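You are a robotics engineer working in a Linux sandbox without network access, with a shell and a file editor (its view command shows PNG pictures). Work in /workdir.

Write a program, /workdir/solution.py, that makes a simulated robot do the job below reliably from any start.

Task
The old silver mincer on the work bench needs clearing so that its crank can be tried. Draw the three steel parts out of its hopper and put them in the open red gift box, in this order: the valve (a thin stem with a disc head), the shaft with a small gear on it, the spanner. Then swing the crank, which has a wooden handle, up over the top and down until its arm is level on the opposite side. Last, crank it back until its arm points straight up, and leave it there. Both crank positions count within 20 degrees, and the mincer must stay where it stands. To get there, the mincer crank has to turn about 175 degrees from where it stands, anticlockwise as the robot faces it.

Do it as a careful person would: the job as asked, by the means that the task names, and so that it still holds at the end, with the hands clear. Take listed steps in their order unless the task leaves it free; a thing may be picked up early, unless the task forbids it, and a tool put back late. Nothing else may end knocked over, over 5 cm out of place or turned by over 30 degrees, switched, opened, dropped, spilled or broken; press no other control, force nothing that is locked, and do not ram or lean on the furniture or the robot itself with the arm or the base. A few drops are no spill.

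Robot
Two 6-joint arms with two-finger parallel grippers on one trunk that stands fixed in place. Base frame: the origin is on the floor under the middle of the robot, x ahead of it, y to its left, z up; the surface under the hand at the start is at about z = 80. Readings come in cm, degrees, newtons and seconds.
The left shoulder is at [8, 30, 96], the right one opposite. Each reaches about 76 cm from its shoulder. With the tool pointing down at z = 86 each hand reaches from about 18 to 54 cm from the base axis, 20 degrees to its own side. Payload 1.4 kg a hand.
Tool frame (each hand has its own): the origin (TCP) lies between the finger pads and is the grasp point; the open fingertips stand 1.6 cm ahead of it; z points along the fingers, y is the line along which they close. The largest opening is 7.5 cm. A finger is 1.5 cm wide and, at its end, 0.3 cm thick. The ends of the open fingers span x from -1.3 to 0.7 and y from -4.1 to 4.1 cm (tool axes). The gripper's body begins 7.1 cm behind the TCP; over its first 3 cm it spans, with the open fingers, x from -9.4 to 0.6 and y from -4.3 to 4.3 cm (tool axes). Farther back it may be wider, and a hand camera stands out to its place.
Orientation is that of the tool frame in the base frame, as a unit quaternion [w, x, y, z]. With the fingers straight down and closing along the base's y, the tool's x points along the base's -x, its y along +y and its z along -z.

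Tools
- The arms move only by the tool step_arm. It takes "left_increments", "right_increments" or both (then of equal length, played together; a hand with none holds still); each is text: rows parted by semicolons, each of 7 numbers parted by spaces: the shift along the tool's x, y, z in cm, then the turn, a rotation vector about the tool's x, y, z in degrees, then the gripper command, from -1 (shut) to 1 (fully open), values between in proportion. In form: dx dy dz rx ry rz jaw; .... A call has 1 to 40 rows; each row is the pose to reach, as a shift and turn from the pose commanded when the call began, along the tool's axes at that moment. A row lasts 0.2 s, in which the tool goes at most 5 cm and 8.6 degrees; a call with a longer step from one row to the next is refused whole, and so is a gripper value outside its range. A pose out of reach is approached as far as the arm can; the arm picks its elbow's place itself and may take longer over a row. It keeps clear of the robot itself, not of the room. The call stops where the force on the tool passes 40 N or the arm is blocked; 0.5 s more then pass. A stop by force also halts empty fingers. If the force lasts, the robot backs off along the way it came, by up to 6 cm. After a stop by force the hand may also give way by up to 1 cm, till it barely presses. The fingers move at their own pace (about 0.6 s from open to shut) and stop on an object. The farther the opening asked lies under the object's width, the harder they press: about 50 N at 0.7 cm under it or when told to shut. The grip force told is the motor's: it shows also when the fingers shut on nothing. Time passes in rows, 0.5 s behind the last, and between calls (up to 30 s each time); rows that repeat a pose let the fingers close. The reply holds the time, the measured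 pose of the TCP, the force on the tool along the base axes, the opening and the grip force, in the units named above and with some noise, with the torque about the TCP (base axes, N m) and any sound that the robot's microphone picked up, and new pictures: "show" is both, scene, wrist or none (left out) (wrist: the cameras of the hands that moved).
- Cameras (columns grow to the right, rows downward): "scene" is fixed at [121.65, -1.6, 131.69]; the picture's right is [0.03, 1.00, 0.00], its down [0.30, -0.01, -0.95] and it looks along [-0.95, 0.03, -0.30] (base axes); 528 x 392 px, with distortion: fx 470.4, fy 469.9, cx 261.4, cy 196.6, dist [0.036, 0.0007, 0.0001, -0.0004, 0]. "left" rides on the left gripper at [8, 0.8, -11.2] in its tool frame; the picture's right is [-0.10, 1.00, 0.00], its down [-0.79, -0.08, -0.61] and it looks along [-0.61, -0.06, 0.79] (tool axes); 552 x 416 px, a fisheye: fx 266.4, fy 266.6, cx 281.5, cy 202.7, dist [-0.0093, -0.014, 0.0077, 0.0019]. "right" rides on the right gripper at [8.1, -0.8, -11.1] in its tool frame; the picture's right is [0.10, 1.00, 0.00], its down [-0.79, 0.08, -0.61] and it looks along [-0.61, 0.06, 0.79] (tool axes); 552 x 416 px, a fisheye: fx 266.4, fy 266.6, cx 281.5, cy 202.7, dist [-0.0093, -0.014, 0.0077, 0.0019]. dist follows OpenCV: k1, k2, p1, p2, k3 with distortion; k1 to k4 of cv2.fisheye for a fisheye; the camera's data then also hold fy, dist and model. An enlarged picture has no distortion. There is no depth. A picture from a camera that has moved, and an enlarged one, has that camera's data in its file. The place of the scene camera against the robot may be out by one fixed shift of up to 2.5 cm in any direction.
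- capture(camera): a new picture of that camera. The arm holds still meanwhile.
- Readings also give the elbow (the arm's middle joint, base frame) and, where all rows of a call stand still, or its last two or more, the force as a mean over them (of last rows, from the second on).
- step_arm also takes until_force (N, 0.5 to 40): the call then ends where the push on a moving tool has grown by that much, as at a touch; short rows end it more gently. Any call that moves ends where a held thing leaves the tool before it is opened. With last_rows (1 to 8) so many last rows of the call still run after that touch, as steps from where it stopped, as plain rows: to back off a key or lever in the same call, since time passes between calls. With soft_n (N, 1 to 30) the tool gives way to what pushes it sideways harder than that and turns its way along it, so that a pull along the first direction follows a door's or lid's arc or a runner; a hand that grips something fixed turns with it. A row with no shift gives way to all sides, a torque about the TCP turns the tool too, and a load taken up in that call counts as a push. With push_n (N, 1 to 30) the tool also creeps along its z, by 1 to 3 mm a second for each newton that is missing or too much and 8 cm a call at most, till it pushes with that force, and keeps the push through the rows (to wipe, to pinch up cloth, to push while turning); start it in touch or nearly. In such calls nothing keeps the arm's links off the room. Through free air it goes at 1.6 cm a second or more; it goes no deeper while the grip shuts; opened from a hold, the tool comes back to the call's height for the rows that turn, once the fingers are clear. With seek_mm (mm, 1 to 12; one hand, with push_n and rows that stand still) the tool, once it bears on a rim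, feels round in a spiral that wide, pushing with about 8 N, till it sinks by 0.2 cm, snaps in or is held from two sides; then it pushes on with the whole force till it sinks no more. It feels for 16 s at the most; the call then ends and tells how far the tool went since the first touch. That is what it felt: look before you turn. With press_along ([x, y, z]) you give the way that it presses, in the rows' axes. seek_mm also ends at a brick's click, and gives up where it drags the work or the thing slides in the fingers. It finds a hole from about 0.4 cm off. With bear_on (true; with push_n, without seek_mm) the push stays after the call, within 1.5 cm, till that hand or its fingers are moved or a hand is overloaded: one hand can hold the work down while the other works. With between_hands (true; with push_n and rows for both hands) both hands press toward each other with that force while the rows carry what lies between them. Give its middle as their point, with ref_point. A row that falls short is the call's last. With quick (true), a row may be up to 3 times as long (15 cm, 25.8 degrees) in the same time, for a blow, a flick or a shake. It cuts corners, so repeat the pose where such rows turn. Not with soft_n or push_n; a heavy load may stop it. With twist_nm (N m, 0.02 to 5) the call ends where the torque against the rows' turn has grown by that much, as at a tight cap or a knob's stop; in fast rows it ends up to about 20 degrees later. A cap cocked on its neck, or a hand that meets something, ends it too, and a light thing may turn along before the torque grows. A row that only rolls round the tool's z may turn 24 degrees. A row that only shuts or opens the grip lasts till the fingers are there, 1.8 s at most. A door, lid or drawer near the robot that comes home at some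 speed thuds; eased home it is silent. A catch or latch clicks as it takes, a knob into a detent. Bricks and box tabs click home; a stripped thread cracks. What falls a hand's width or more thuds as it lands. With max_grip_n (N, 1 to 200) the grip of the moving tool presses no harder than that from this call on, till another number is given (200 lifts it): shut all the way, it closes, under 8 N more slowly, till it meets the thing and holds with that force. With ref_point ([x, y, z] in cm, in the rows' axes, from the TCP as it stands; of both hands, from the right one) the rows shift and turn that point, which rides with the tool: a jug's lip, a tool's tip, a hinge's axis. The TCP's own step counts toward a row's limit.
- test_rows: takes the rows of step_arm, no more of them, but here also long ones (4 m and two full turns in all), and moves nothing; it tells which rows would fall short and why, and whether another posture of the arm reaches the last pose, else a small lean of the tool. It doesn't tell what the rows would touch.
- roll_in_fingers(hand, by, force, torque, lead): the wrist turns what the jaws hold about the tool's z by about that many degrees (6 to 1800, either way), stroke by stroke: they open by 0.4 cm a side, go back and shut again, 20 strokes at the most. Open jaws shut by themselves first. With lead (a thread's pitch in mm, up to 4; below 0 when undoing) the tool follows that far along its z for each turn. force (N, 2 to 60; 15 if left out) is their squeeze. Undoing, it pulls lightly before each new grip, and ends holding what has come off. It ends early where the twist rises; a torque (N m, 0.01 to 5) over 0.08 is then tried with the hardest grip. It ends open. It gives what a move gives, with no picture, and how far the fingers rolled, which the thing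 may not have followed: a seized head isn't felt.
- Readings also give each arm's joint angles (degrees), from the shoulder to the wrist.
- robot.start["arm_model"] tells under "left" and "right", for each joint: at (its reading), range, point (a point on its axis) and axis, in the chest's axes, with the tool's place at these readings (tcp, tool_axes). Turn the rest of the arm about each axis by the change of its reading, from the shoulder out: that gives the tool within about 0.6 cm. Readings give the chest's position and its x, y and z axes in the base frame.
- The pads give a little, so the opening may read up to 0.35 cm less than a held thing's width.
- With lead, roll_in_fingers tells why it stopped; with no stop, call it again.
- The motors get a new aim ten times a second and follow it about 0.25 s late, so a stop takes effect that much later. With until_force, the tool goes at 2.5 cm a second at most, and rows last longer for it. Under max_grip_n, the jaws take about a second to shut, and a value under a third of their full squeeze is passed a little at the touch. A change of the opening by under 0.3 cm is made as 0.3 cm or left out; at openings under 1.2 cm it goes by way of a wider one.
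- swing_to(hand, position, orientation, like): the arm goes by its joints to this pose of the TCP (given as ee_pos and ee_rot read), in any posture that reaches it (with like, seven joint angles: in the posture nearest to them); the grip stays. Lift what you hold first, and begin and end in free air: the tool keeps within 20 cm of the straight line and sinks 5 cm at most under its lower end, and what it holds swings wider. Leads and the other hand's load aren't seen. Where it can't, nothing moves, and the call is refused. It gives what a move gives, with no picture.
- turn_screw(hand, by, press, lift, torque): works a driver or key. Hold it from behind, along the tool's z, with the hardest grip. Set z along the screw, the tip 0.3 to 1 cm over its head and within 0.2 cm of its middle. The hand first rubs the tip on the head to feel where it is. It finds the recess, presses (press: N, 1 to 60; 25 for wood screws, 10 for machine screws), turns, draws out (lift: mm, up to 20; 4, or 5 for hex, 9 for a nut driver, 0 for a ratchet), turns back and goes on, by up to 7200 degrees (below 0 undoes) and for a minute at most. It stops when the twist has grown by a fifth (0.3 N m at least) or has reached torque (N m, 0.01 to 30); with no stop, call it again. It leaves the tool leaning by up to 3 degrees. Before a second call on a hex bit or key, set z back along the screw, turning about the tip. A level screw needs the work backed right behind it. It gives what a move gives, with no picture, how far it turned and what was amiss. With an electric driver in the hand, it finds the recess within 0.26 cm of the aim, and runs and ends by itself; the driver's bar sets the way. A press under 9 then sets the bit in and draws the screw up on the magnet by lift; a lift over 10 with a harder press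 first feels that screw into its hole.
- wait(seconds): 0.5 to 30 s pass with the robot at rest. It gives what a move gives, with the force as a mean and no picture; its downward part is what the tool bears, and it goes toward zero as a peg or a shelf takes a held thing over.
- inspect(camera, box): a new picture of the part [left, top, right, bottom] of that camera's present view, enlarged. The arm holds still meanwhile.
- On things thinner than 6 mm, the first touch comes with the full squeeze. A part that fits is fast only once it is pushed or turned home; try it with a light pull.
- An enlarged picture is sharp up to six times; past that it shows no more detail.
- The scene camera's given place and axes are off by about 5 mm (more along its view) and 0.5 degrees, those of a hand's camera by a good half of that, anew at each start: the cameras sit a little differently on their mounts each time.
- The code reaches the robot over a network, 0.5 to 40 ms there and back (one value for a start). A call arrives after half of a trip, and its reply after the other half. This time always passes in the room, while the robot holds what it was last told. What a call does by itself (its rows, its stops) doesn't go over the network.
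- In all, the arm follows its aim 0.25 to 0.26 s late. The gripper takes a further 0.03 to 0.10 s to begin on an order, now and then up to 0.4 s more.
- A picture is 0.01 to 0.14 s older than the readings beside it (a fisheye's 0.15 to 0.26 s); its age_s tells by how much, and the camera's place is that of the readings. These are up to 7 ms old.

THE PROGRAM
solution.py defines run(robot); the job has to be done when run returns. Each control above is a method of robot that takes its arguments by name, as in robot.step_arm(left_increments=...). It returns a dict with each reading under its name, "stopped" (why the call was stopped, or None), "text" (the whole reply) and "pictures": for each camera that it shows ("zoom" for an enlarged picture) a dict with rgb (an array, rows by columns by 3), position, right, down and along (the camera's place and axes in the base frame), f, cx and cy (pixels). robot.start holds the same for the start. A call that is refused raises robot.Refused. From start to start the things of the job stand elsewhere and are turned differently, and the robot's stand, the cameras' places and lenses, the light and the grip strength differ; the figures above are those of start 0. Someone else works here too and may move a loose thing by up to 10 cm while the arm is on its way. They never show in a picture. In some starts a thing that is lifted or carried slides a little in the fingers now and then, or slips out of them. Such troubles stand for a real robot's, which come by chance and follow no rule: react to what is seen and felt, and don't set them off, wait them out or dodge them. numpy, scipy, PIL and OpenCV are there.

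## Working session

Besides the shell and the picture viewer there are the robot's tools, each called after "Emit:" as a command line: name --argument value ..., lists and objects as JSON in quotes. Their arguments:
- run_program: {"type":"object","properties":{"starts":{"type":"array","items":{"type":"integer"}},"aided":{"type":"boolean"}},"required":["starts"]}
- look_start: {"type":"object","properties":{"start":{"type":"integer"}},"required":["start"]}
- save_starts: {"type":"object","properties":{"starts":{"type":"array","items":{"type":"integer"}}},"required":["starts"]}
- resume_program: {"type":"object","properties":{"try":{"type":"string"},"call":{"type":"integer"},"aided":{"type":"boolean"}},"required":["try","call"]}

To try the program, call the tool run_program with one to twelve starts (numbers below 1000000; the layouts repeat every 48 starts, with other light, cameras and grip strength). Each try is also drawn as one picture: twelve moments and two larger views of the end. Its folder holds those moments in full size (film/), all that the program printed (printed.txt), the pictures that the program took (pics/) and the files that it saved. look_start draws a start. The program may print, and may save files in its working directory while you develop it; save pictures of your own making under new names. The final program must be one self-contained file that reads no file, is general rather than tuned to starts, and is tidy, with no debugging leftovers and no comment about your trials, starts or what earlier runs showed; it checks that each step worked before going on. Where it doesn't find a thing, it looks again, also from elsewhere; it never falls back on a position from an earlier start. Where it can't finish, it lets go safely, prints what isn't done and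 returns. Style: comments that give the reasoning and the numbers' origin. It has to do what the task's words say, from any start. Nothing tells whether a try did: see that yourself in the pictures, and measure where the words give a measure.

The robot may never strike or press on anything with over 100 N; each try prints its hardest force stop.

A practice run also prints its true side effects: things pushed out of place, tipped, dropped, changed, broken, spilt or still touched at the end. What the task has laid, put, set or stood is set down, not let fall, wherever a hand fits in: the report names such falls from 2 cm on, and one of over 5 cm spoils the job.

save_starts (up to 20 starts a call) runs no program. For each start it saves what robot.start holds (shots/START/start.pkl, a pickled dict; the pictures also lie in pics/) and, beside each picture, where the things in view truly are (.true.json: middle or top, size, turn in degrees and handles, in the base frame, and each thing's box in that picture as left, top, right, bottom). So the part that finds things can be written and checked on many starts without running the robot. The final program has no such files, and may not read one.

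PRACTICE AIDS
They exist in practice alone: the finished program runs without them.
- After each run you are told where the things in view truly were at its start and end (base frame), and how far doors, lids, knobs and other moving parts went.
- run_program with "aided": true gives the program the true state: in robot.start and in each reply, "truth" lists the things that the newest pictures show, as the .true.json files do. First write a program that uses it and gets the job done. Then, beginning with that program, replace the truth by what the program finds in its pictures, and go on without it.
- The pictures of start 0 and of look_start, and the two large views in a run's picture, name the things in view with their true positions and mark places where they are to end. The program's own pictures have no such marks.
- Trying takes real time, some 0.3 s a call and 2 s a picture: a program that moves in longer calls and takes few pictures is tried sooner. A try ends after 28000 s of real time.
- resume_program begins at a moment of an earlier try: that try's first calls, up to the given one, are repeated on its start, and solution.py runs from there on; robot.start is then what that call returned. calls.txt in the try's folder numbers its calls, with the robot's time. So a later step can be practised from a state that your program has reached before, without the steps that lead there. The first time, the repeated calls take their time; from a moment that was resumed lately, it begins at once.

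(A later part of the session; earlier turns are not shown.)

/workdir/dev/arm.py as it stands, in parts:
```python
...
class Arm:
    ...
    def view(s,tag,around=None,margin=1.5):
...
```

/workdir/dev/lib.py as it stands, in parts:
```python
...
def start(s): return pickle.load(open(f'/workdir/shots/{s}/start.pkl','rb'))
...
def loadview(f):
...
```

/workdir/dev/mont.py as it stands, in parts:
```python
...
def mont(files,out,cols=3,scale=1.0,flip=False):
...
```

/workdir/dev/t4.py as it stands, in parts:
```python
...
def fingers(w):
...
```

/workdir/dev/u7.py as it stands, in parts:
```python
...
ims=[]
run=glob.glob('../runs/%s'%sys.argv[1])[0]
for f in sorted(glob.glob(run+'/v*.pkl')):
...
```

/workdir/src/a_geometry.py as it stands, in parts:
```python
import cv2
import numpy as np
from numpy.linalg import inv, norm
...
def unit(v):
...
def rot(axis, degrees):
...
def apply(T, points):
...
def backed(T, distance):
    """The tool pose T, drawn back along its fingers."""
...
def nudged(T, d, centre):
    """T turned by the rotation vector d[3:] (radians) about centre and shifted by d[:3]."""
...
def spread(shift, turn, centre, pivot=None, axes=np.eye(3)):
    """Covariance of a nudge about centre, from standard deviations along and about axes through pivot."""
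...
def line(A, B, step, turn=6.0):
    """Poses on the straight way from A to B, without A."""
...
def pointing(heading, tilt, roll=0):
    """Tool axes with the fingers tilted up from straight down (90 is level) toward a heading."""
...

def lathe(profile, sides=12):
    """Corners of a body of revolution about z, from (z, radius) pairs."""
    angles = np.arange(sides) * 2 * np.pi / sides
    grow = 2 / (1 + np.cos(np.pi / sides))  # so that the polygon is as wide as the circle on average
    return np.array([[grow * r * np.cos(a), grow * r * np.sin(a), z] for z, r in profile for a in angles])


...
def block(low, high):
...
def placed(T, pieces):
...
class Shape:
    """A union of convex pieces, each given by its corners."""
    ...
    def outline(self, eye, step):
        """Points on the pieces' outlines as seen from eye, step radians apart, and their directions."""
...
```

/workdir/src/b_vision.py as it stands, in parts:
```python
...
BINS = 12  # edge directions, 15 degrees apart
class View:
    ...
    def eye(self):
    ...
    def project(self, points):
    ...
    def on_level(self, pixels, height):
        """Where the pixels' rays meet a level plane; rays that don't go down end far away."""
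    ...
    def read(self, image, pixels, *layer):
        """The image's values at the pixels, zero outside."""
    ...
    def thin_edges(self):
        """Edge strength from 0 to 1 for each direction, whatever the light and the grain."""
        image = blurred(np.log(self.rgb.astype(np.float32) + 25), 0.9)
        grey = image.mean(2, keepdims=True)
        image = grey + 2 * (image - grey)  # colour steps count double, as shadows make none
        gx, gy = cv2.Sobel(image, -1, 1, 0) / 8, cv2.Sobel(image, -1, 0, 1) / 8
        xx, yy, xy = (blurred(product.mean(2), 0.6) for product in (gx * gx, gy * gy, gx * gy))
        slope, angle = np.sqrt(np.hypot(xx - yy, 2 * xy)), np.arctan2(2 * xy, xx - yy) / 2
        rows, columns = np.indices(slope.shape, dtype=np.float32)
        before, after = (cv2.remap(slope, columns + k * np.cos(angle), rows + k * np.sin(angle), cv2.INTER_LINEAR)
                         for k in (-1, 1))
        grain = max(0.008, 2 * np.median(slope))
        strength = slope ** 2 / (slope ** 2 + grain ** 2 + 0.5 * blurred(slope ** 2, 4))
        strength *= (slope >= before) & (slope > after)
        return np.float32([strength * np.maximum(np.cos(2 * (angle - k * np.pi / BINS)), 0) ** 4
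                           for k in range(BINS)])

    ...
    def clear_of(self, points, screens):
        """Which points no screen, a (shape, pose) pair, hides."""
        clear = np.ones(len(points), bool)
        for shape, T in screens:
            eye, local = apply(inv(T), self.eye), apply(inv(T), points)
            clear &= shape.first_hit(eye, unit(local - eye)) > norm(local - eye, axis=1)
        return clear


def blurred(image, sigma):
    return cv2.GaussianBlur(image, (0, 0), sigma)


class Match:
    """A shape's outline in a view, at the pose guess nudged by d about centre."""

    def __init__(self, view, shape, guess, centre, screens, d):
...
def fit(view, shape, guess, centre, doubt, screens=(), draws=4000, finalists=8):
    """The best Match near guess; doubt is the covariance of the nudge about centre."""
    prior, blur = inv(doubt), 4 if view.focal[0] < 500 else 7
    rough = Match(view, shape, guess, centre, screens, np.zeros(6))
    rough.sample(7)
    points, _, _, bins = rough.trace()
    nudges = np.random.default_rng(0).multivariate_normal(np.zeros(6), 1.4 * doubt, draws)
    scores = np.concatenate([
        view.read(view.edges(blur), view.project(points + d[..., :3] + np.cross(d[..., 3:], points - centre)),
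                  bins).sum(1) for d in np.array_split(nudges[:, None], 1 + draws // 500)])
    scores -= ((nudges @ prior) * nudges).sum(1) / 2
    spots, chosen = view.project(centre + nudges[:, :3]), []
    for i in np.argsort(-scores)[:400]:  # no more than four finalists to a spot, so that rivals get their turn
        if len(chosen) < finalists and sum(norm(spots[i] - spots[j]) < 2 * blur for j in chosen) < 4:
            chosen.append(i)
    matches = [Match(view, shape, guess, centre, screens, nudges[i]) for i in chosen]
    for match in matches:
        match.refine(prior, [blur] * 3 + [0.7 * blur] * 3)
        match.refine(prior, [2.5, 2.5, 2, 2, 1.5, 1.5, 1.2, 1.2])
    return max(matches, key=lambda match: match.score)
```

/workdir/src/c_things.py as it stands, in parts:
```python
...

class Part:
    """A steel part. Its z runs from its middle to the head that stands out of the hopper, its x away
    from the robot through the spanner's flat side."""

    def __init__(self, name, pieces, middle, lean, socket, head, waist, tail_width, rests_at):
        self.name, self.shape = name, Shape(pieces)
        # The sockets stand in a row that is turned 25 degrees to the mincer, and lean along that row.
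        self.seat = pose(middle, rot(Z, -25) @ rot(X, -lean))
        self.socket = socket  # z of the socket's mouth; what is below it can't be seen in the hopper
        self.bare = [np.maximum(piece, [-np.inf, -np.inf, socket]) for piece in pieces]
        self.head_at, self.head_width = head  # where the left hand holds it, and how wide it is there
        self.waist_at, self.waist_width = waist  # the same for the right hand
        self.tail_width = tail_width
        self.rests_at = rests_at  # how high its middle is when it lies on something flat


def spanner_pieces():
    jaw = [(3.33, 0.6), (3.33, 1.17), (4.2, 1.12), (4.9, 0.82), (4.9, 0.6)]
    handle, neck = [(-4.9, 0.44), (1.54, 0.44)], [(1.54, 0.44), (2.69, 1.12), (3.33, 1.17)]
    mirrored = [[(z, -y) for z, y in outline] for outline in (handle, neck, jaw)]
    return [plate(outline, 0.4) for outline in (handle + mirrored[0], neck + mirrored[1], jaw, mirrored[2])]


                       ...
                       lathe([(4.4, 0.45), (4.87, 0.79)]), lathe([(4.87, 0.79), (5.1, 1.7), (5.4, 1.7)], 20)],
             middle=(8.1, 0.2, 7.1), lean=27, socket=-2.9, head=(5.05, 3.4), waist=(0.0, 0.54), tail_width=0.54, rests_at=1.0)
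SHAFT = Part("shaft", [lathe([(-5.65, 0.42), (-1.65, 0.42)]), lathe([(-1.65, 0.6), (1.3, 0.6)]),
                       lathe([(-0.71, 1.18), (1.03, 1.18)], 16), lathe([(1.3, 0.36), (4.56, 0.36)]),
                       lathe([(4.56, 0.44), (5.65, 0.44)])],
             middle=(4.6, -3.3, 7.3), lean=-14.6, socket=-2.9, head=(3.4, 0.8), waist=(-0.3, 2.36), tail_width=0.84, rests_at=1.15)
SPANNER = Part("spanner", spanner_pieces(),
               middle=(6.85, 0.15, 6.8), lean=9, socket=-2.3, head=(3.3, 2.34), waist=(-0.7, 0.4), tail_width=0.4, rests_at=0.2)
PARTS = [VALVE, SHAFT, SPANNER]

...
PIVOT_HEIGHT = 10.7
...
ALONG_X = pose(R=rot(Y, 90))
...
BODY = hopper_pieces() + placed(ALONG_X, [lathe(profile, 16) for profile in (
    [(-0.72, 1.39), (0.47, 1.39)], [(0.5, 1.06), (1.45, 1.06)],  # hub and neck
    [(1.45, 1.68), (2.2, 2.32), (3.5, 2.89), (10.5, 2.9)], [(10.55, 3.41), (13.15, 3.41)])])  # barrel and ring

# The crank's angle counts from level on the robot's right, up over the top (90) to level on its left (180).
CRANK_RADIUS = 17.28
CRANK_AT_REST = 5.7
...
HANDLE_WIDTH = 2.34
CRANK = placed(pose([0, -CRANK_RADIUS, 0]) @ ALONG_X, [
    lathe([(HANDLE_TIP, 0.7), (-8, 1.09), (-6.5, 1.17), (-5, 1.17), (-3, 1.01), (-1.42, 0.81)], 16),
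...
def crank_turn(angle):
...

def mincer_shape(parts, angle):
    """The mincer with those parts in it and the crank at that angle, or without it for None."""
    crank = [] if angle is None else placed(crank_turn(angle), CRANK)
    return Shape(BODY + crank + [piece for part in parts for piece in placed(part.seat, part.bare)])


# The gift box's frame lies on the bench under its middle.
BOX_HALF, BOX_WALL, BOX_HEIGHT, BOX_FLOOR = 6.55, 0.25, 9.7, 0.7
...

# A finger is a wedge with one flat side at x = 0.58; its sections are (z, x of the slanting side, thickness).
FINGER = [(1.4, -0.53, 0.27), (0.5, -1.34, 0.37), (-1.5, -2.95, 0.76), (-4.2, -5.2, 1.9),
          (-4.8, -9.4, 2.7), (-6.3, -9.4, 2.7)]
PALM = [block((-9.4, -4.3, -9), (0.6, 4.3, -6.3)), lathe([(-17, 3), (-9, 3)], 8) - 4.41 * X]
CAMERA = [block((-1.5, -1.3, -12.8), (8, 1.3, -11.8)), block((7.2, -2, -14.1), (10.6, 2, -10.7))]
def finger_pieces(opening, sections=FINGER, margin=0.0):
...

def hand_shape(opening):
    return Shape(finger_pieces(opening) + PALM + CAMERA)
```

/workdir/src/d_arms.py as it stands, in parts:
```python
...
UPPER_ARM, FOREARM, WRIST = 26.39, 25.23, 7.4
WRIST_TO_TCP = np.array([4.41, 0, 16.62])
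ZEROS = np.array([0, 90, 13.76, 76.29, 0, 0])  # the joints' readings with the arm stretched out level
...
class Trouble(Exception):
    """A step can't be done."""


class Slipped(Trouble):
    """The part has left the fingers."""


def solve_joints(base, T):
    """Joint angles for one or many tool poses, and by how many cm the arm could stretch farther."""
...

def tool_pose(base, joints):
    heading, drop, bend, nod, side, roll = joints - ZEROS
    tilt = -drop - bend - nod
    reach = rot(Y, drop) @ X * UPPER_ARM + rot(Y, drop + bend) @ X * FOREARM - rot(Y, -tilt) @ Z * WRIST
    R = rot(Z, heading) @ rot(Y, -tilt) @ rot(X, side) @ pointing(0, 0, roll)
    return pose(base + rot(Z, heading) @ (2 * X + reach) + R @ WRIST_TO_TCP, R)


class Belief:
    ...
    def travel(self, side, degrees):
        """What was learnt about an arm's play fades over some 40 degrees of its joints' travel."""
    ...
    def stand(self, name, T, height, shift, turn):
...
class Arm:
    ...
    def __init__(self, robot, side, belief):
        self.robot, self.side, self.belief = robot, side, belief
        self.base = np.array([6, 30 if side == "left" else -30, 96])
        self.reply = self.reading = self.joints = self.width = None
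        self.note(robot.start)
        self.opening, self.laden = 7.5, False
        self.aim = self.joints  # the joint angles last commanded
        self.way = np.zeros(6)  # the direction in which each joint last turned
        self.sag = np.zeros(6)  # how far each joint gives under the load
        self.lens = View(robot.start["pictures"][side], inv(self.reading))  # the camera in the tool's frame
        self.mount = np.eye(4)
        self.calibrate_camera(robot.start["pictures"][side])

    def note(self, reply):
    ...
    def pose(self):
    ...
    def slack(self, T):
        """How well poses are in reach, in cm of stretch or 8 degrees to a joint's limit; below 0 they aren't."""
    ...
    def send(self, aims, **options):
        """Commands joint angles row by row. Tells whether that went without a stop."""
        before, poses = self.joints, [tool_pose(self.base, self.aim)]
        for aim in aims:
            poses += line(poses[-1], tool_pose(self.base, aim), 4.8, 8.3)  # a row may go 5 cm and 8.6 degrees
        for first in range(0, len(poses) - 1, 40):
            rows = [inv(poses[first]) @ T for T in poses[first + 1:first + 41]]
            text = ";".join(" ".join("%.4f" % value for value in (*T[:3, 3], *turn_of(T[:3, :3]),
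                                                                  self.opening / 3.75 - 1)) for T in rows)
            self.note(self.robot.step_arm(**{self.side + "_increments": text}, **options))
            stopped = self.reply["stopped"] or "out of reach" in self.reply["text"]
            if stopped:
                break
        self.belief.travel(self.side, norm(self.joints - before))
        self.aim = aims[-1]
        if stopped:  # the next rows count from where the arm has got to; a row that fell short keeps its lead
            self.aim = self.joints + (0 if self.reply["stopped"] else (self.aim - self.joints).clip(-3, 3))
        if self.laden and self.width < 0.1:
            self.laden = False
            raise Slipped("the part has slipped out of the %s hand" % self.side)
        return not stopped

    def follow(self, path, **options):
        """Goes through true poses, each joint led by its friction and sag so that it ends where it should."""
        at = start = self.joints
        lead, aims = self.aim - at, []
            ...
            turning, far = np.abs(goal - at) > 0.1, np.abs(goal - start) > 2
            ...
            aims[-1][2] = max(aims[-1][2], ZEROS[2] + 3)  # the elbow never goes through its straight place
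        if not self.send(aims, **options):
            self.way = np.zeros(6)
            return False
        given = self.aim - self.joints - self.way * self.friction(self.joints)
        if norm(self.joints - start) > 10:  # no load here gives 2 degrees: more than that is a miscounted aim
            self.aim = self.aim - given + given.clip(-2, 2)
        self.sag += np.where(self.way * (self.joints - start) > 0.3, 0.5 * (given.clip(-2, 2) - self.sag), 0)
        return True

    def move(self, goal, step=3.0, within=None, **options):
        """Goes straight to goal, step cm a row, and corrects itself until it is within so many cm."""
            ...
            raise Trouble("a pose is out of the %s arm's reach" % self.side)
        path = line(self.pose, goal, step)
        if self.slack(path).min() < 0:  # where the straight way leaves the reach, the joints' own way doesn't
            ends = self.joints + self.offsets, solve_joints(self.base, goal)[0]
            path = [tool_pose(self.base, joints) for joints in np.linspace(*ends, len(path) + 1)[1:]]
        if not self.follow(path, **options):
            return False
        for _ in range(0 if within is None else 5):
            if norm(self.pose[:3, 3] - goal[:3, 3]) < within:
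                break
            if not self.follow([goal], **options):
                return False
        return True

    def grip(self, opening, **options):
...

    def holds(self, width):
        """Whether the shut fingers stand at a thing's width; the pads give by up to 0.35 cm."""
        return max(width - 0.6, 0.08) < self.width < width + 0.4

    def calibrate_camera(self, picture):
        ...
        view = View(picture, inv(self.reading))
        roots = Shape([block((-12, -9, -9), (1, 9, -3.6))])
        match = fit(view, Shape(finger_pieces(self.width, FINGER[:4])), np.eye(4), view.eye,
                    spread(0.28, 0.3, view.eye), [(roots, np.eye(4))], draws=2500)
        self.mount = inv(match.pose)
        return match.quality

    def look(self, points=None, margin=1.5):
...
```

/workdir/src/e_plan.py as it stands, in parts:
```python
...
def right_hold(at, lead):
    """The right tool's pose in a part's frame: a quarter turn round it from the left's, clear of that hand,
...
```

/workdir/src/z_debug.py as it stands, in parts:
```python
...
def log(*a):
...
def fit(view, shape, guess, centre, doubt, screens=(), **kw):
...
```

View /workdir/dev/m.png

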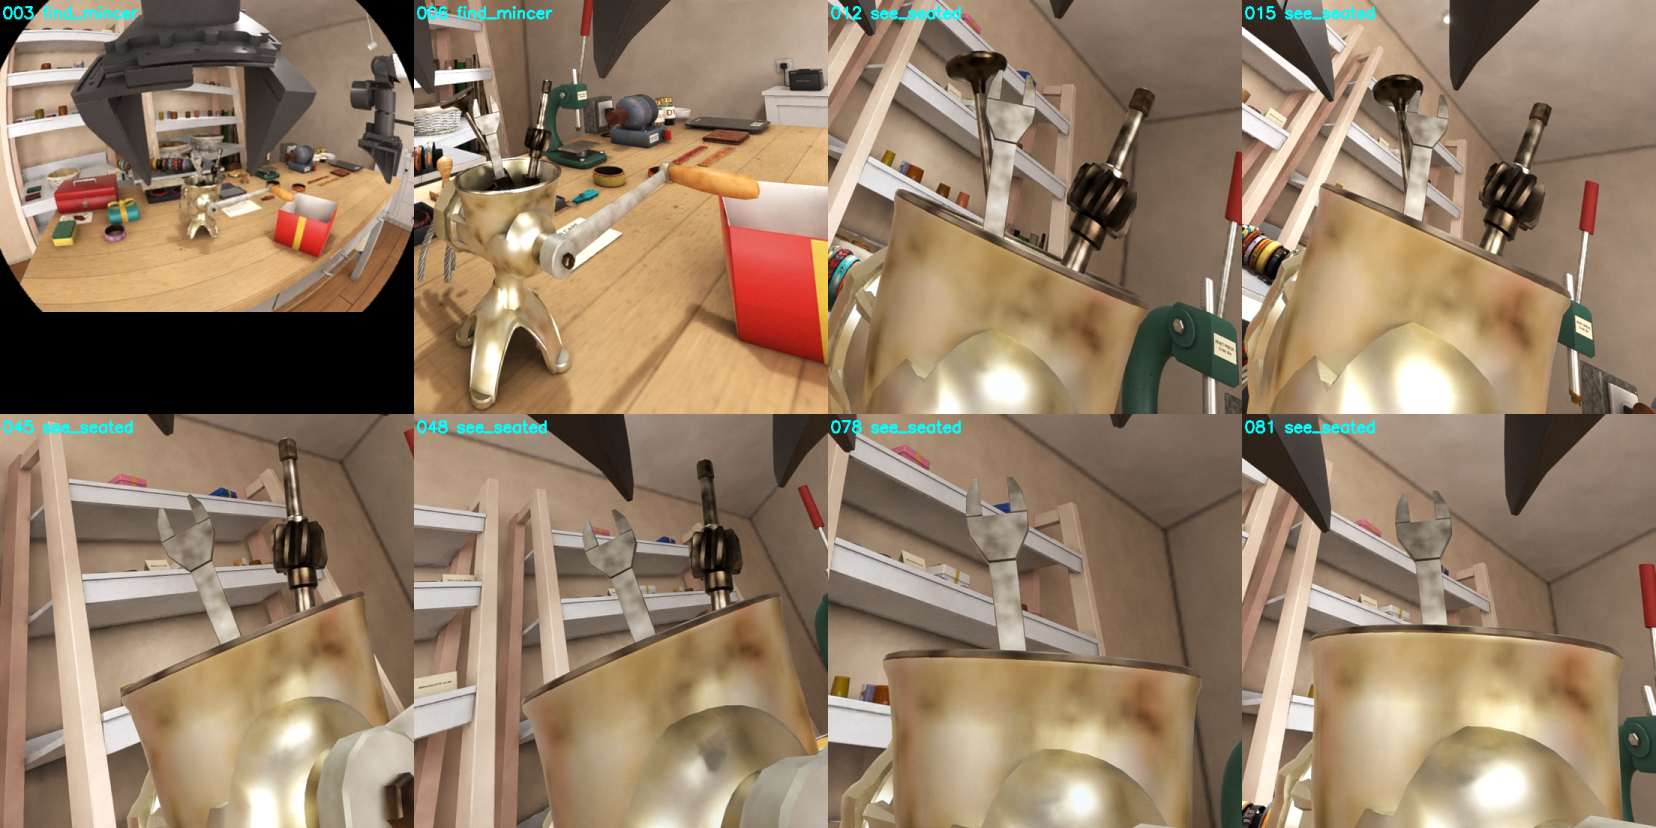

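```bash
cd /workdir/dev && cat > u8.py <<'E'
from lib import *
import re
rng=np.random.default_rng(1)
for run in sorted(glob.glob('../runs/016*')+glob.glob('../runs/015*')):
    holds=[]; 
    for l in open(run+'/log.txt'):
        if l.startswith('hold'):
            at=float(l.split()[1])
            if at<-3: holds[-1]=(-4.2,55)
            else: holds.append((at,26))
    k=-1; out=''
    for f in sorted(glob.glob(run+'/v*.pkl')):
        d=loadview(f); v=d['view']
        if d['side']!='right' or v.fisheye or d['who'] not in('hand_over','lay'): continue
        if d['who']=='hand_over': k+=1; out+=' |'
        if k>=len(holds): break
        part=PARTS[k]; s=d['state'][-6:]
        held=pose(s[:3],rot(s[3:],norm(s[3:])))@inv(right_hold(*holds[k]))
        v.pose=inv(d['hand'])@v.pose
        scr=[(Shape(finger_pieces(d['width'],margin=.12)+PALM),np.eye(4))]
        tail=part.shape.corners[:,2].min()*Z
        res=[]
        for dd in (np.zeros(6), np.r_[0.7,0,0,0,0,0]*rng.choice([-1,1]), np.r_[0,0,0,0,np.radians(10),0]*rng.choice([-1,1])):
            g=nudged(held,dd,np.zeros(3))
            m=fit(v,part.shape,g,np.zeros(3),spread([.6,.1,.3],[1.5,8,1.5],np.zeros(3)),scr)
            a,b=apply(g,tail),apply(m.pose,tail)
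            res.append(norm(unit(a-v.eye)-unit(b-v.eye))*norm(a-v.eye))
        out+=' %.1f(%.1f %.1f)'%tuple(res)
    print(run[8:].ljust(14),out,flush=True)
E
python u8.py
```

```text
015_start1      | 0.1(0.6 0.6) 0.1(0.7 0.7) 0.1(0.6 0.7) | 0.1(0.5 0.9) 0.1(0.6 0.7) 0.1(0.7 0.7) | 0.1(0.6 0.5) 0.2(0.8 0.4) 0.1(0.6 0.6)
015_start10     | 0.1(0.6 0.7) 0.2(0.8 0.6) 0.2(0.8 0.7) 0.2(0.8 0.8) | 0.2(0.4 0.6) 0.2(0.4 0.9) 0.2(0.5 0.8) | 0.1(0.6 0.5) 0.0(0.7 0.4) 0.2(0.5 0.3)
015_start11     | 0.1(0.8 0.7) 0.2(0.5 0.5) 0.2(0.5 0.8) 0.2(0.5 0.8) | 0.1(0.6 0.7) 0.2(0.8 0.6) 0.1(0.6 0.7) | 0.1(0.8 0.7) 0.2(0.4 0.3) 0.3(0.4 0.2)
015_start3      | 0.3(0.4 0.5) 0.2(0.5 0.6) 0.1(0.6 0.7) | 0.2(0.4 0.6) 0.1(0.6 0.8) 0.2(0.6 0.8) | 0.2(0.7 0.5) 0.2(0.8 0.4) 0.1(0.6 0.6)
015_start4      | 0.1(0.8 0.8) 0.1(0.6 0.7) 0.1(0.6 0.7) | 0.2(0.5 1.0) 0.0(0.6 0.8) 0.0(0.6 0.7) | 0.1(0.6 0.5) 0.2(0.8 0.4) 0.1(0.7 0.5)
015_start40     | 0.1(0.1 0.6) 0.0(0.6 0.2) 0.0(0.6 0.6) 0.1(0.6 0.1) | 0.1(0.6 0.2) 0.1(0.7 0.3) 0.1(0.7 0.1) | 0.1(0.0 0.3) 0.3(0.0 0.6) 0.0(0.0 0.1)
015_start5      | 0.3(0.9 0.4) 0.2(0.8 0.6) 0.2(0.5 0.8) | 0.2(0.8 0.8) 0.3(0.9 0.9) 0.2(0.8 0.6) | 0.5(0.5 0.4) 0.3(0.8 0.5) 0.3(0.6 0.5)
015_start6      | 0.0(0.7 0.6) 0.1(0.7 0.7) 0.2(0.8 0.6) | 0.1(0.6 0.8) 0.1(0.8 0.8) 0.2(0.5 0.8) | 0.1(0.7 0.6) 0.1(0.7 0.5) 0.1(0.8 0.5)
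015_start7      | 0.0(0.6 0.6) 0.1(0.8 0.8) 0.1(0.8 0.8) | 0.2(0.5 0.9) 0.2(0.9 0.9) 0.2(0.8 0.9) | 0.1(0.1 0.4) 0.1(0.5 0.7) 0.1(0.6 0.5)
015_start8      | 0.1(0.8 0.6) 0.1(0.6 0.7) 0.2(0.9 0.5) 0.2(0.5 0.8) | 0.2(0.4 0.9) 0.3(1.0 1.0) 0.3(0.4 0.5) | 0.1(0.6 0.5) 0.0(0.7 0.5) 0.0(0.6 0.5)
016_start1022   | 0.1(0.6 0.6) 0.1(0.7 0.7) 0.0(0.6 0.6) | 0.5(1.2 1.2) 0.7(0.0 0.2) 0.5(1.2 1.2) | 0.0(0.7 0.6) 0.2(0.7 0.3) 0.0(0.7 0.6)
016_start2029   | 0.4(0.3 0.3) 0.3(0.4 0.5) 0.4(0.2 1.0) | 0.2(0.8 0.6) 0.1(0.7 0.7) 0.1(0.7 0.7)
016_start3041   | 0.2(0.5 0.8) 0.3(0.4 0.9) 0.3(0.3 0.9) | 0.3(0.4 0.4) 0.1(0.5 1.0) 0.1(0.7 0.9) | 0.1(0.6 0.5) 0.1(0.7 0.4) 0.1(0.1 0.4)
016_start55     | 0.2(0.5 0.6) 0.2(0.8 0.8) 0.2(0.5 0.6) | 0.2(0.6 0.7)
016_start69     | 0.2(0.8 0.6) 0.1(0.8 0.7) 0.1(0.6 0.7) | 0.3(0.9 0.9) 0.2(0.6 0.8) 0.1(0.6 0.8) | 0.2(0.7 0.5) 0.1(0.7 0.4) 0.1(0.6 0.4)
016_start70     | 0.1(0.8 0.5) 0.4(0.3 0.3) 0.2(0.9 0.5) | 0.7(0.3 1.0) 0.5(0.1 0.8) 0.6(0.1 0.4) | 0.0(0.0 0.0) 0.3(0.8 0.1) 0.0(0.0 0.0)
016_start78     | 0.2(0.8 0.8) 0.1(0.6 0.7) 0.1(0.7 0.7) | 0.2(0.7 0.7) 0.1(0.7 0.7) 0.1(0.6 0.7) | 0.0(1.0 0.5) 0.0(0.6 0.6) 0.1(0.5 0.7)
016_start84     | 0.1(0.7 0.7) 0.1(0.6 0.6) 0.1(0.6 0.7) | 0.2(0.6 0.6) 0.1(0.6 0.8) 0.2(0.6 0.6) | 0.1(0.6 0.6) 0.1(0.6 0.5) 0.0(0.6 0.5)
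016_start87     | 0.2(0.9 0.8) 0.2(0.4 0.5) 0.2(0.9 0.8) | 0.1(0.7 0.8) 0.1(0.6 0.7) 0.2(0.9 0.6) | 0.1(0.6 0.0) 0.1(0.5 0.4) 0.2(0.8 0.4)
016_start92     | 0.3(0.9 0.5) 0.1(0.8 0.8) 0.1(0.6 0.7) | 0.2(0.7 0.7) 0.1(0.7 0.8) 0.1(0.8 0.7) | 0.2(0.7 0.6) 0.3(0.9 0.3) 0.1(0.6 0.7)
```

```bash
cd /workdir/dev && cat > u9.py <<'E'
from lib import *
ims=[]
for r in sys.argv[1:]:
  run=glob.glob('../runs/%s'%r)[0]; nxt=False
  for f in sorted(glob.glob(run+'/v*.pkl')):
    d=loadview(f); v=d['view']
    if d['side']=='right' and v.fisheye and (d['who']=='lay' or nxt):
        nxt=d['who']=='lay'
        s=d['state'][28:32]; box=pose(s[:3],rot(Z,s[3]))
        c=v.project(apply(box,[0,0,3])).astype(int); 
        im=np.pad(v.rgb,((150,150),(150,150),(0,0)))[c[1]+20:c[1]+280,c[0]+20:c[0]+280][::-1,::-1,::-1].copy(); cv2.putText(im,'%s %s'%(f[-7:-4],d['who']),(3,14),0,.5,(255,255,0),1); ims.append(im)
mont(ims,'m.png',6,1)
E
python u9.py 016_start69 016_start70 016_start84 016_start3041
```

```text
Traceback (most recent call last):
  File "/workdir/dev/u9.py", line 11, in <module>
    im=np.pad(v.rgb,((150,150),(150,150),(0,0)))[c[1]+20:c[1]+280,c[0]+20:c[0]+280][::-1,::-1,::-1].copy(); cv2.putText(im,'%s %s'%(f[-7:-4],d['who']),(3,14),0,.5,(255,255,0),1); ims.append(im)
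                                                                                                            ~~~~~~~~~~~^^^^^^^^^^^^^^^^^^^^^^^^^^^^^^^^^^^^^^^^^^^^^^^^^^^^^^^^^^
cv2.error: OpenCV(4.12.0) :-1: error: (-5:Bad argument) in function 'putText'
> Overload resolution failed:
>  - Layout of the output array img is incompatible with cv::Mat
>  - Expected Ptr<cv::UMat> for argument 'img'
```

View /workdir/dev/m.png

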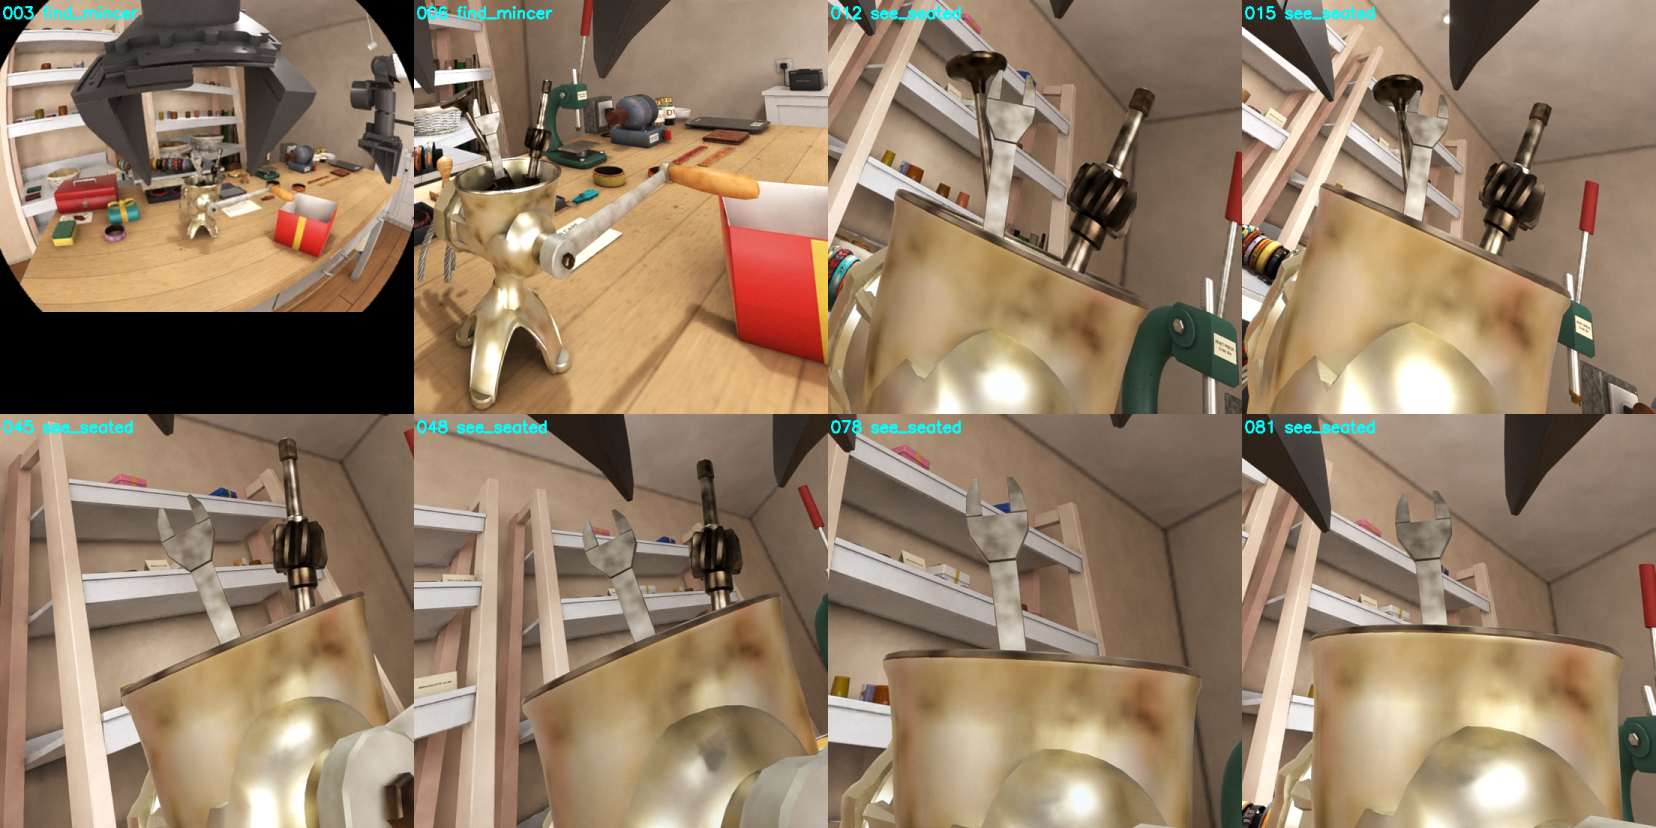

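```bash
cd /workdir/dev && sed -i 's/c=v.project(apply(box,\[0,0,3\])).astype(int); /c=v.project(apply(box,[0,0,3])).astype(int).clip(0,400);/' u9.py && python u9.py 016_start69 016_start70 016_start84
```

```text
(no output)
```

View /workdir/dev/m.png

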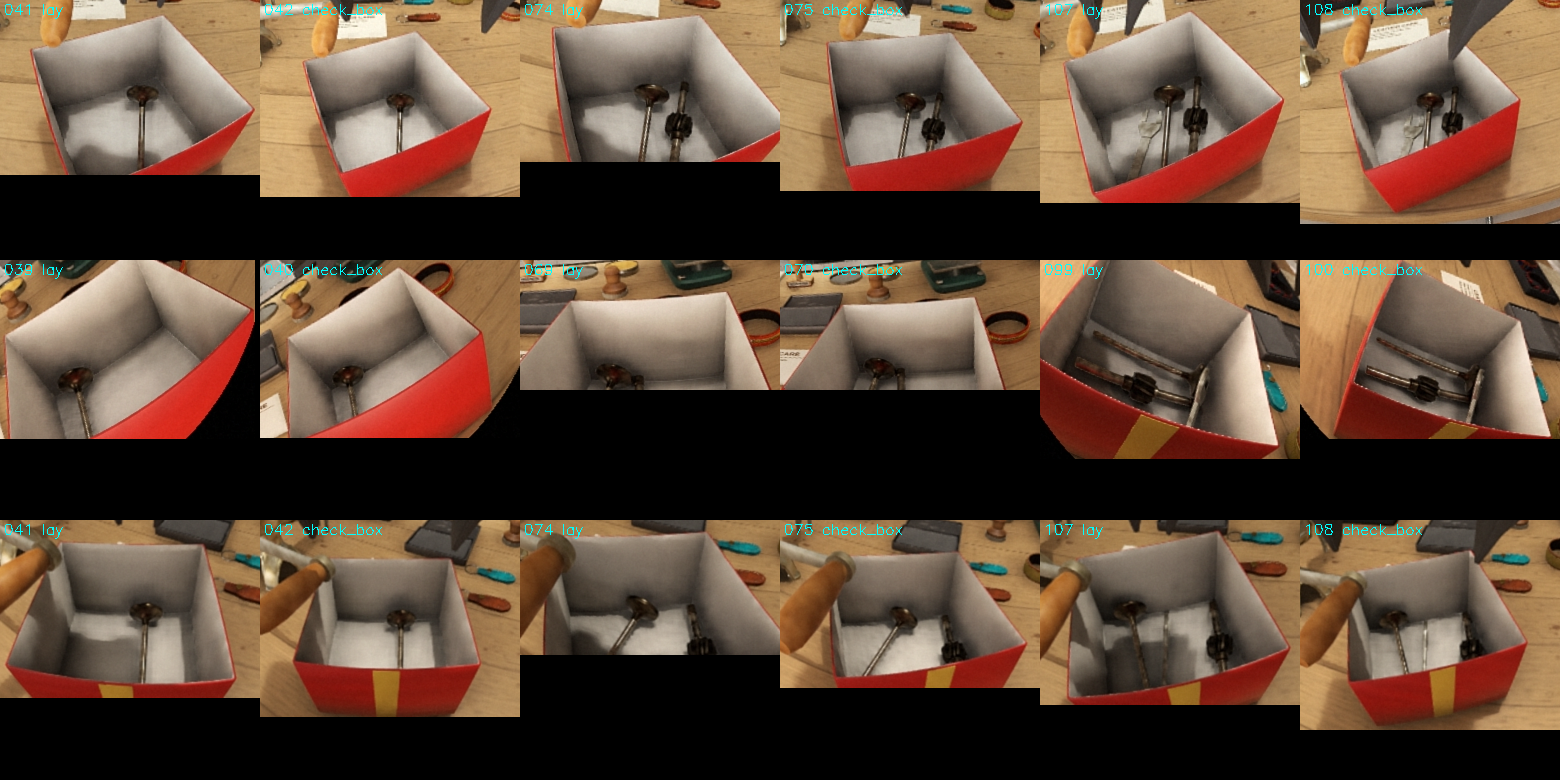

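```bash
cd /workdir && cp -r src src_016 && python - <<'E'
def sub(p, *pairs):
    s=open(p).read()
    for a,b in pairs:
        assert s.count(a)==1,(p,a,s.count(a))
        s=s.replace(a,b)
    open(p,'w').write(s)

sub('src/a_geometry.py',
('import cv2\n','from functools import partial\nfrom itertools import product\n\nimport cv2\n'),
('''def lathe(''','''def bearing(start, end):
    """The heading from one point to another."""
    return np.degrees(np.arctan2(end[1] - start[1], end[0] - start[0]))


def lathe('''))

sub('src/b_vision.py',
('''(blurred(product.mean(2), 0.6) for product in (gx * gx, gy * gy, gx * gy))''','''(blurred(term.mean(2), 0.6) for term in (gx * gx, gy * gy, gx * gy))'''),
('''        return clear


def blurred''','''        return clear

    def open_pixels(self, level, screens):
        """A mask of the pixels whose rays pass the screens down to a level."""
        rows, columns = np.indices(self.rgb.shape[:2])[:, 2::4, 2::4]
        clear = self.clear_of(self.on_level(np.stack([columns, rows], -1).reshape(-1, 2), level), screens)
        return cv2.resize(np.uint8(clear.reshape(rows.shape)), self.rgb.shape[1::-1], interpolation=cv2.INTER_NEAREST)


def blurred'''),
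('''    return max(matches, key=lambda match: match.score)
''','''    return max(matches, key=lambda match: match.score)


def likeliest(view, shape, poses, screens, count=10):
    """Of very many poses of a slender shape, each seen about along its x, those that agree best with the edges.
    Their ends lie 1.5 cm apart at least."""
    points, along = shape.outline(-100 * X, 0.005)
    edges = view.edges(3) * view.open_pixels(poses[:, 2, 3].mean(), screens)
    scores = []
    for T in np.array_split(poses, 1 + len(poses) // 1000):
        turned = T[:, :3, :3].transpose(0, 2, 1)
        at = points @ turned + T[:, None, :3, 3]
        pixels = view.project(at)
        way = view.project(at + 0.01 * along @ turned) - pixels
        bins = np.rint(np.arctan2(way[..., 1], way[..., 0]) / np.pi * BINS + BINS / 2).astype(int) % BINS
        scores.extend(view.read(edges, pixels, bins).sum(1))
    ends, chosen = np.array([[0, 0, 5, 1], [0, 0, -5, 1]]).T, []
    for T in poses[np.argsort(scores)[::-1][:1000]]:
        if len(chosen) < count and all(norm((T - other) @ ends, axis=0).max() > 1.5 for other in chosen):
            chosen.append(T)
    return chosen
'''))

s=open('src/c_things.py').read()
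a=s.index('class Part:'); b=s.index('def spanner_pieces')
s=s[:a]+'''class Part:
    """A steel part. Its z runs from its middle to the head that stands out of the hopper, its x away
    from the robot through the spanner's flat side."""

    def __init__(self, name, pieces, middle, lean, socket, head, waist, tail_width, rest):
        self.name, self.shape = name, Shape(pieces)
        # The sockets stand in a row that is turned 25 degrees to the mincer, and lean along that row.
        self.seat = pose(middle, rot(Z, -25) @ rot(X, -lean))
        self.bare = [np.maximum(piece, [-np.inf, -np.inf, socket]) for piece in pieces]  # above the socket's mouth
        self.head_at, self.head_width = head  # where the left hand holds it, and how wide it is there
        self.waist_at, self.waist_width = waist  # the same for the right hand
        self.tail_width = tail_width
        # Lying on something level: its middle's height, its slope, and its waist's width as seen from above.
        self.rests_at, self.slope, self.lying_width = rest


'''+s[b:]
s=s.replace('''             middle=(8.1, 0.2, 7.1), lean=27, socket=-2.9, head=(5.05, 3.4), waist=(0.0, 0.54), tail_width=0.54, rests_at=1.0)''',
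'''             middle=(8.1, 0.2, 7.1), lean=27, socket=-2.9,
             head=(5.05, 3.4), waist=(0.0, 0.54), tail_width=0.54, rest=(1.0, 7.8, 0.54))''')
s=s.replace('''             middle=(4.6, -3.3, 7.3), lean=-14.6, socket=-2.9, head=(3.4, 0.8), waist=(-0.3, 2.36), tail_width=0.84, rests_at=1.15)''',
'''             middle=(4.6, -3.3, 7.3), lean=-14.6, socket=-2.9,
             head=(3.4, 0.8), waist=(-0.3, 2.36), tail_width=0.84, rest=(1.15, 0, 2.36))''')
s=s.replace('''               middle=(6.85, 0.15, 6.8), lean=9, socket=-2.3, head=(3.3, 2.34), waist=(-0.7, 0.4), tail_width=0.4, rests_at=0.2)''',
'''               middle=(6.85, 0.15, 6.8), lean=9, socket=-2.3,
               head=(3.3, 2.34), waist=(-0.7, 0.4), tail_width=0.4, rest=(0.2, 0, 0.88))''')
open('src/c_things.py','w').write(s)
sub('src/c_things.py',
('''
# The crank's angle counts''','''# The four-legged foot and the strands at the outlet are only kept clear of, so rough hulls will do.
FOOT = [lathe([(-PIVOT_HEIGHT, 5.5), (-2.5, 2)]) + 6.3 * X, block((13, -3.5, -PIVOT_HEIGHT), (20.5, 3.5, 3))]

# The crank's angle counts'''),
('''def mincer_shape(parts, angle):
    """The mincer with those parts in it and the crank at that angle, or without it for None."""
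    crank = [] if angle is None else placed(crank_turn(angle), CRANK)
    return Shape(BODY + crank + [piece for part in parts for piece in placed(part.seat, part.bare)])


''',''),
('''CRANK = placed(pose([0, -CRANK_RADIUS, 0]) @ ALONG_X, [''','''CRANK_MIDDLE = np.array([-3.0, -12, 0])
CRANK = placed(pose([0, -CRANK_RADIUS, 0]) @ ALONG_X, ['''),
('''# A finger is a wedge''','''# A finger is a wedge'''),
('''def hand_shape(opening):
    return Shape(finger_pieces(opening) + PALM + CAMERA)
''','''def fingertips(opening):
    """The last 5 cm of the fingers, whose outline is plain, and a screen for all that lies behind them."""
    return Shape(finger_pieces(opening, FINGER[:4])), Shape([block((-12, -9, -9), (1, 9, -3.6))] + PALM)
'''))

sub('src/d_arms.py',
('''class Slipped(Trouble):
    """The part has left the fingers."""


''',''),
('''    """A step can't be done."""''','''    """A step has gone wrong, or can't be done as things stand."""'''),
('''def tool_pose(base, joints):
    heading, drop, bend, nod, side, roll = joints - ZEROS
    tilt = -drop - bend - nod
    reach = rot(Y, drop) @ X * UPPER_ARM + rot(Y, drop + bend) @ X * FOREARM - rot(Y, -tilt) @ Z * WRIST
    R = rot(Z, heading) @ rot(Y, -tilt) @ rot(X, side) @ pointing(0, 0, roll)
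    return pose(base + rot(Z, heading) @ (2 * X + reach) + R @ WRIST_TO_TCP, R)
''','''def joint_places(base, joints):
    """Where the elbow and the wrist's two joints are."""
    heading, drop, bend, nod = (joints - ZEROS)[:4]
    slopes = np.radians(np.cumsum([drop, bend, nod + 90]))
    links = np.stack([np.cos(slopes), 0 * slopes, -np.sin(slopes)], 1) * [[UPPER_ARM], [FOREARM], [WRIST]]
    return base + (2 * X + np.cumsum(links, 0)) @ rot(Z, heading).T


def tool_pose(base, joints):
    heading, drop, bend, nod, side, roll = joints - ZEROS
    R = rot(Z, heading) @ rot(Y, drop + bend + nod) @ rot(X, side) @ pointing(0, 0, roll)
    return pose(joint_places(base, joints)[2] + R @ WRIST_TO_TCP, R)
'''),
('''        self.base = np.array([6, 30 if side == "left" else -30, 96])
''','''        self.base = np.array([6, 30 if side == "left" else -30, 96])
        # The place of rest lies before the bench's edge, and outside the other arm's room.
        self.rest = pose([36, 30 if side == "left" else -42, 108], pointing(-10, 45))
'''),
('''        """Commands joint angles row by row. Tells whether that went without a stop."""''',
 '''        """Commands joint angles row by row. Tells whether all rows were in reach."""'''),
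('''            stopped = self.reply["stopped"] or "out of reach" in self.reply["text"]
            if stopped:
                break
        self.belief.travel(self.side, norm(self.joints - before))
        self.aim = aims[-1]
        if stopped:  # the next rows count from where the arm has got to; a row that fell short keeps its lead
            self.aim = self.joints + (0 if self.reply["stopped"] else (self.aim - self.joints).clip(-3, 3))
        if self.laden and self.width < 0.1:
            self.laden = False
            raise Slipped("the part has slipped out of the %s hand" % self.side)
        return not stopped
''','''            stopped, short = self.reply["stopped"], "out of reach" in self.reply["text"]
            if stopped or short:
                break
        self.belief.travel(self.side, norm(self.joints - before))
        self.aim = aims[-1]
        if stopped or short:  # the next rows count from where the arm is; a row that fell short keeps its lead
            self.aim, self.way = self.joints + (0 if stopped else (self.aim - self.joints).clip(-3, 3)), np.zeros(6)
        if stopped:
            self.note(self.robot.wait(seconds=1))  # fingers that have lost their part need time to shut
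        if self.laden and self.width < 0.1:
            self.laden = False
            raise Trouble("the part has slipped out of the %s hand" % self.side)
        if stopped:
            raise Trouble(stopped)
        return not short
'''),
('''    def follow(self, path, **options):''','''    def follow(self, path):'''),
('''        if not self.send(aims, **options):
            self.way = np.zeros(6)
            return False
''','''        if not self.send(aims):
            return
'''),
('''0.5 * (given.clip(-2, 2) - self.sag), 0)
        return True
''','''0.5 * (given.clip(-2, 2) - self.sag), 0)
'''),
('''    def move(self, goal, step=3.0, within=None, **options):''','''    def move(self, goal, step=3.0, within=np.inf):'''),
('''        if not self.follow(path, **options):
            return False
        for _ in range(0 if within is None else 5):
            if norm(self.pose[:3, 3] - goal[:3, 3]) < within:
                break
            if not self.follow([goal], **options):
                return False
        return True
''','''        self.follow(path)
        for _ in range(5):
            if norm(self.pose[:3, 3] - goal[:3, 3]) > within:
                self.follow([goal])
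'''),
('''    def holds(self, width):
        """Whether the shut fingers stand at a thing's width; the pads give by up to 0.35 cm."""
        return max(width - 0.6, 0.08) < self.width < width + 0.4
''','''    def shut_on(self, width, force=200):
        """Shuts the fingers. Tells whether they stand at a thing's width; the pads give by up to 0.35 cm."""
        self.grip(0, max_grip_n=force)
        return max(width - 0.6, 0.1) < self.width < width + 0.4

    def way_back(self, T):
        """The way from a pose among the things to the place of rest: first back along the fingers."""
        clear = next((backed(T, by) for by in (12, 8, 4) if self.slack(backed(T, by)) > 0.3), T)
        return line(T, clear, 1.5) + self.way_between(clear, self.rest, 3)

    def withdraw(self):
        """Lets go of anything but a carried part, and takes the hand to its place of rest."""
        if not self.laden:
            self.grip(self.width + 2)  # no wider while things may stand close by
        if norm(self.pose[:3, 3] - self.rest[:3, 3]) > 3:
            self.follow(self.way_back(self.pose))
        if not self.laden:
            self.grip(7.5)
'''),
('''        path = line(self.pose, goal, step)
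        if self.slack(path).min() < 0:  # where the straight way leaves the reach, the joints' own way doesn't
            ends = self.joints + self.offsets, solve_joints(self.base, goal)[0]
            path = [tool_pose(self.base, joints) for joints in np.linspace(*ends, len(path) + 1)[1:]]
        self.follow(path)
''','''        self.follow(self.way_between(self.pose, goal, step))
'''),
('''    def move(self, goal''','''    def way_between(self, start, goal, step):
        """The straight way; where that leaves the reach, the joints' own way, which doesn't."""
        path = line(start, goal, step)
        if self.slack(path).min() > 0:
            return path
        ends = solve_joints(self.base, np.array([start, goal]))[0]
        return [tool_pose(self.base, joints) for joints in np.linspace(*ends, len(path) + 1)[1:]]

    def move(self, goal'''),
('''        roots = Shape([block((-12, -9, -9), (1, 9, -3.6))])
        match = fit(view, Shape(finger_pieces(self.width, FINGER[:4])), np.eye(4), view.eye,
                    spread(0.28, 0.3, view.eye), [(roots, np.eye(4))], draws=2500)
        self.mount = inv(match.pose)
        return match.quality
''','''        tips, roots = fingertips(self.width)
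        match = fit(view, tips, np.eye(4), view.eye, spread(0.28, 0.3, view.eye), [(roots, np.eye(4))], draws=2500)
        if match.quality > 0.3:
            self.mount = inv(match.pose)
'''))
E
grep -n "calibrate_camera q" runs/01[56]*/log.txt | awk '{print $6}' | sort | head -3; cd dev; python - <<'E'
from lib import *
rng=np.random.default_rng(0); base=np.array([6,30,96.])
j=np.array([10,20,80,30,100,20.]); T=tool_pose(base,j); print(solve_joints(base,T)[0], joint_places(base,j))
E
```

```text
0.69
0.69
0.69
[  10.     50.34   53.17  206.49   80.   -160.  ] [[ 16.86  31.91 120.8 ]
 [ 41.65  36.29 122.45]
 [ 47.24  37.27 117.7 ]]
```

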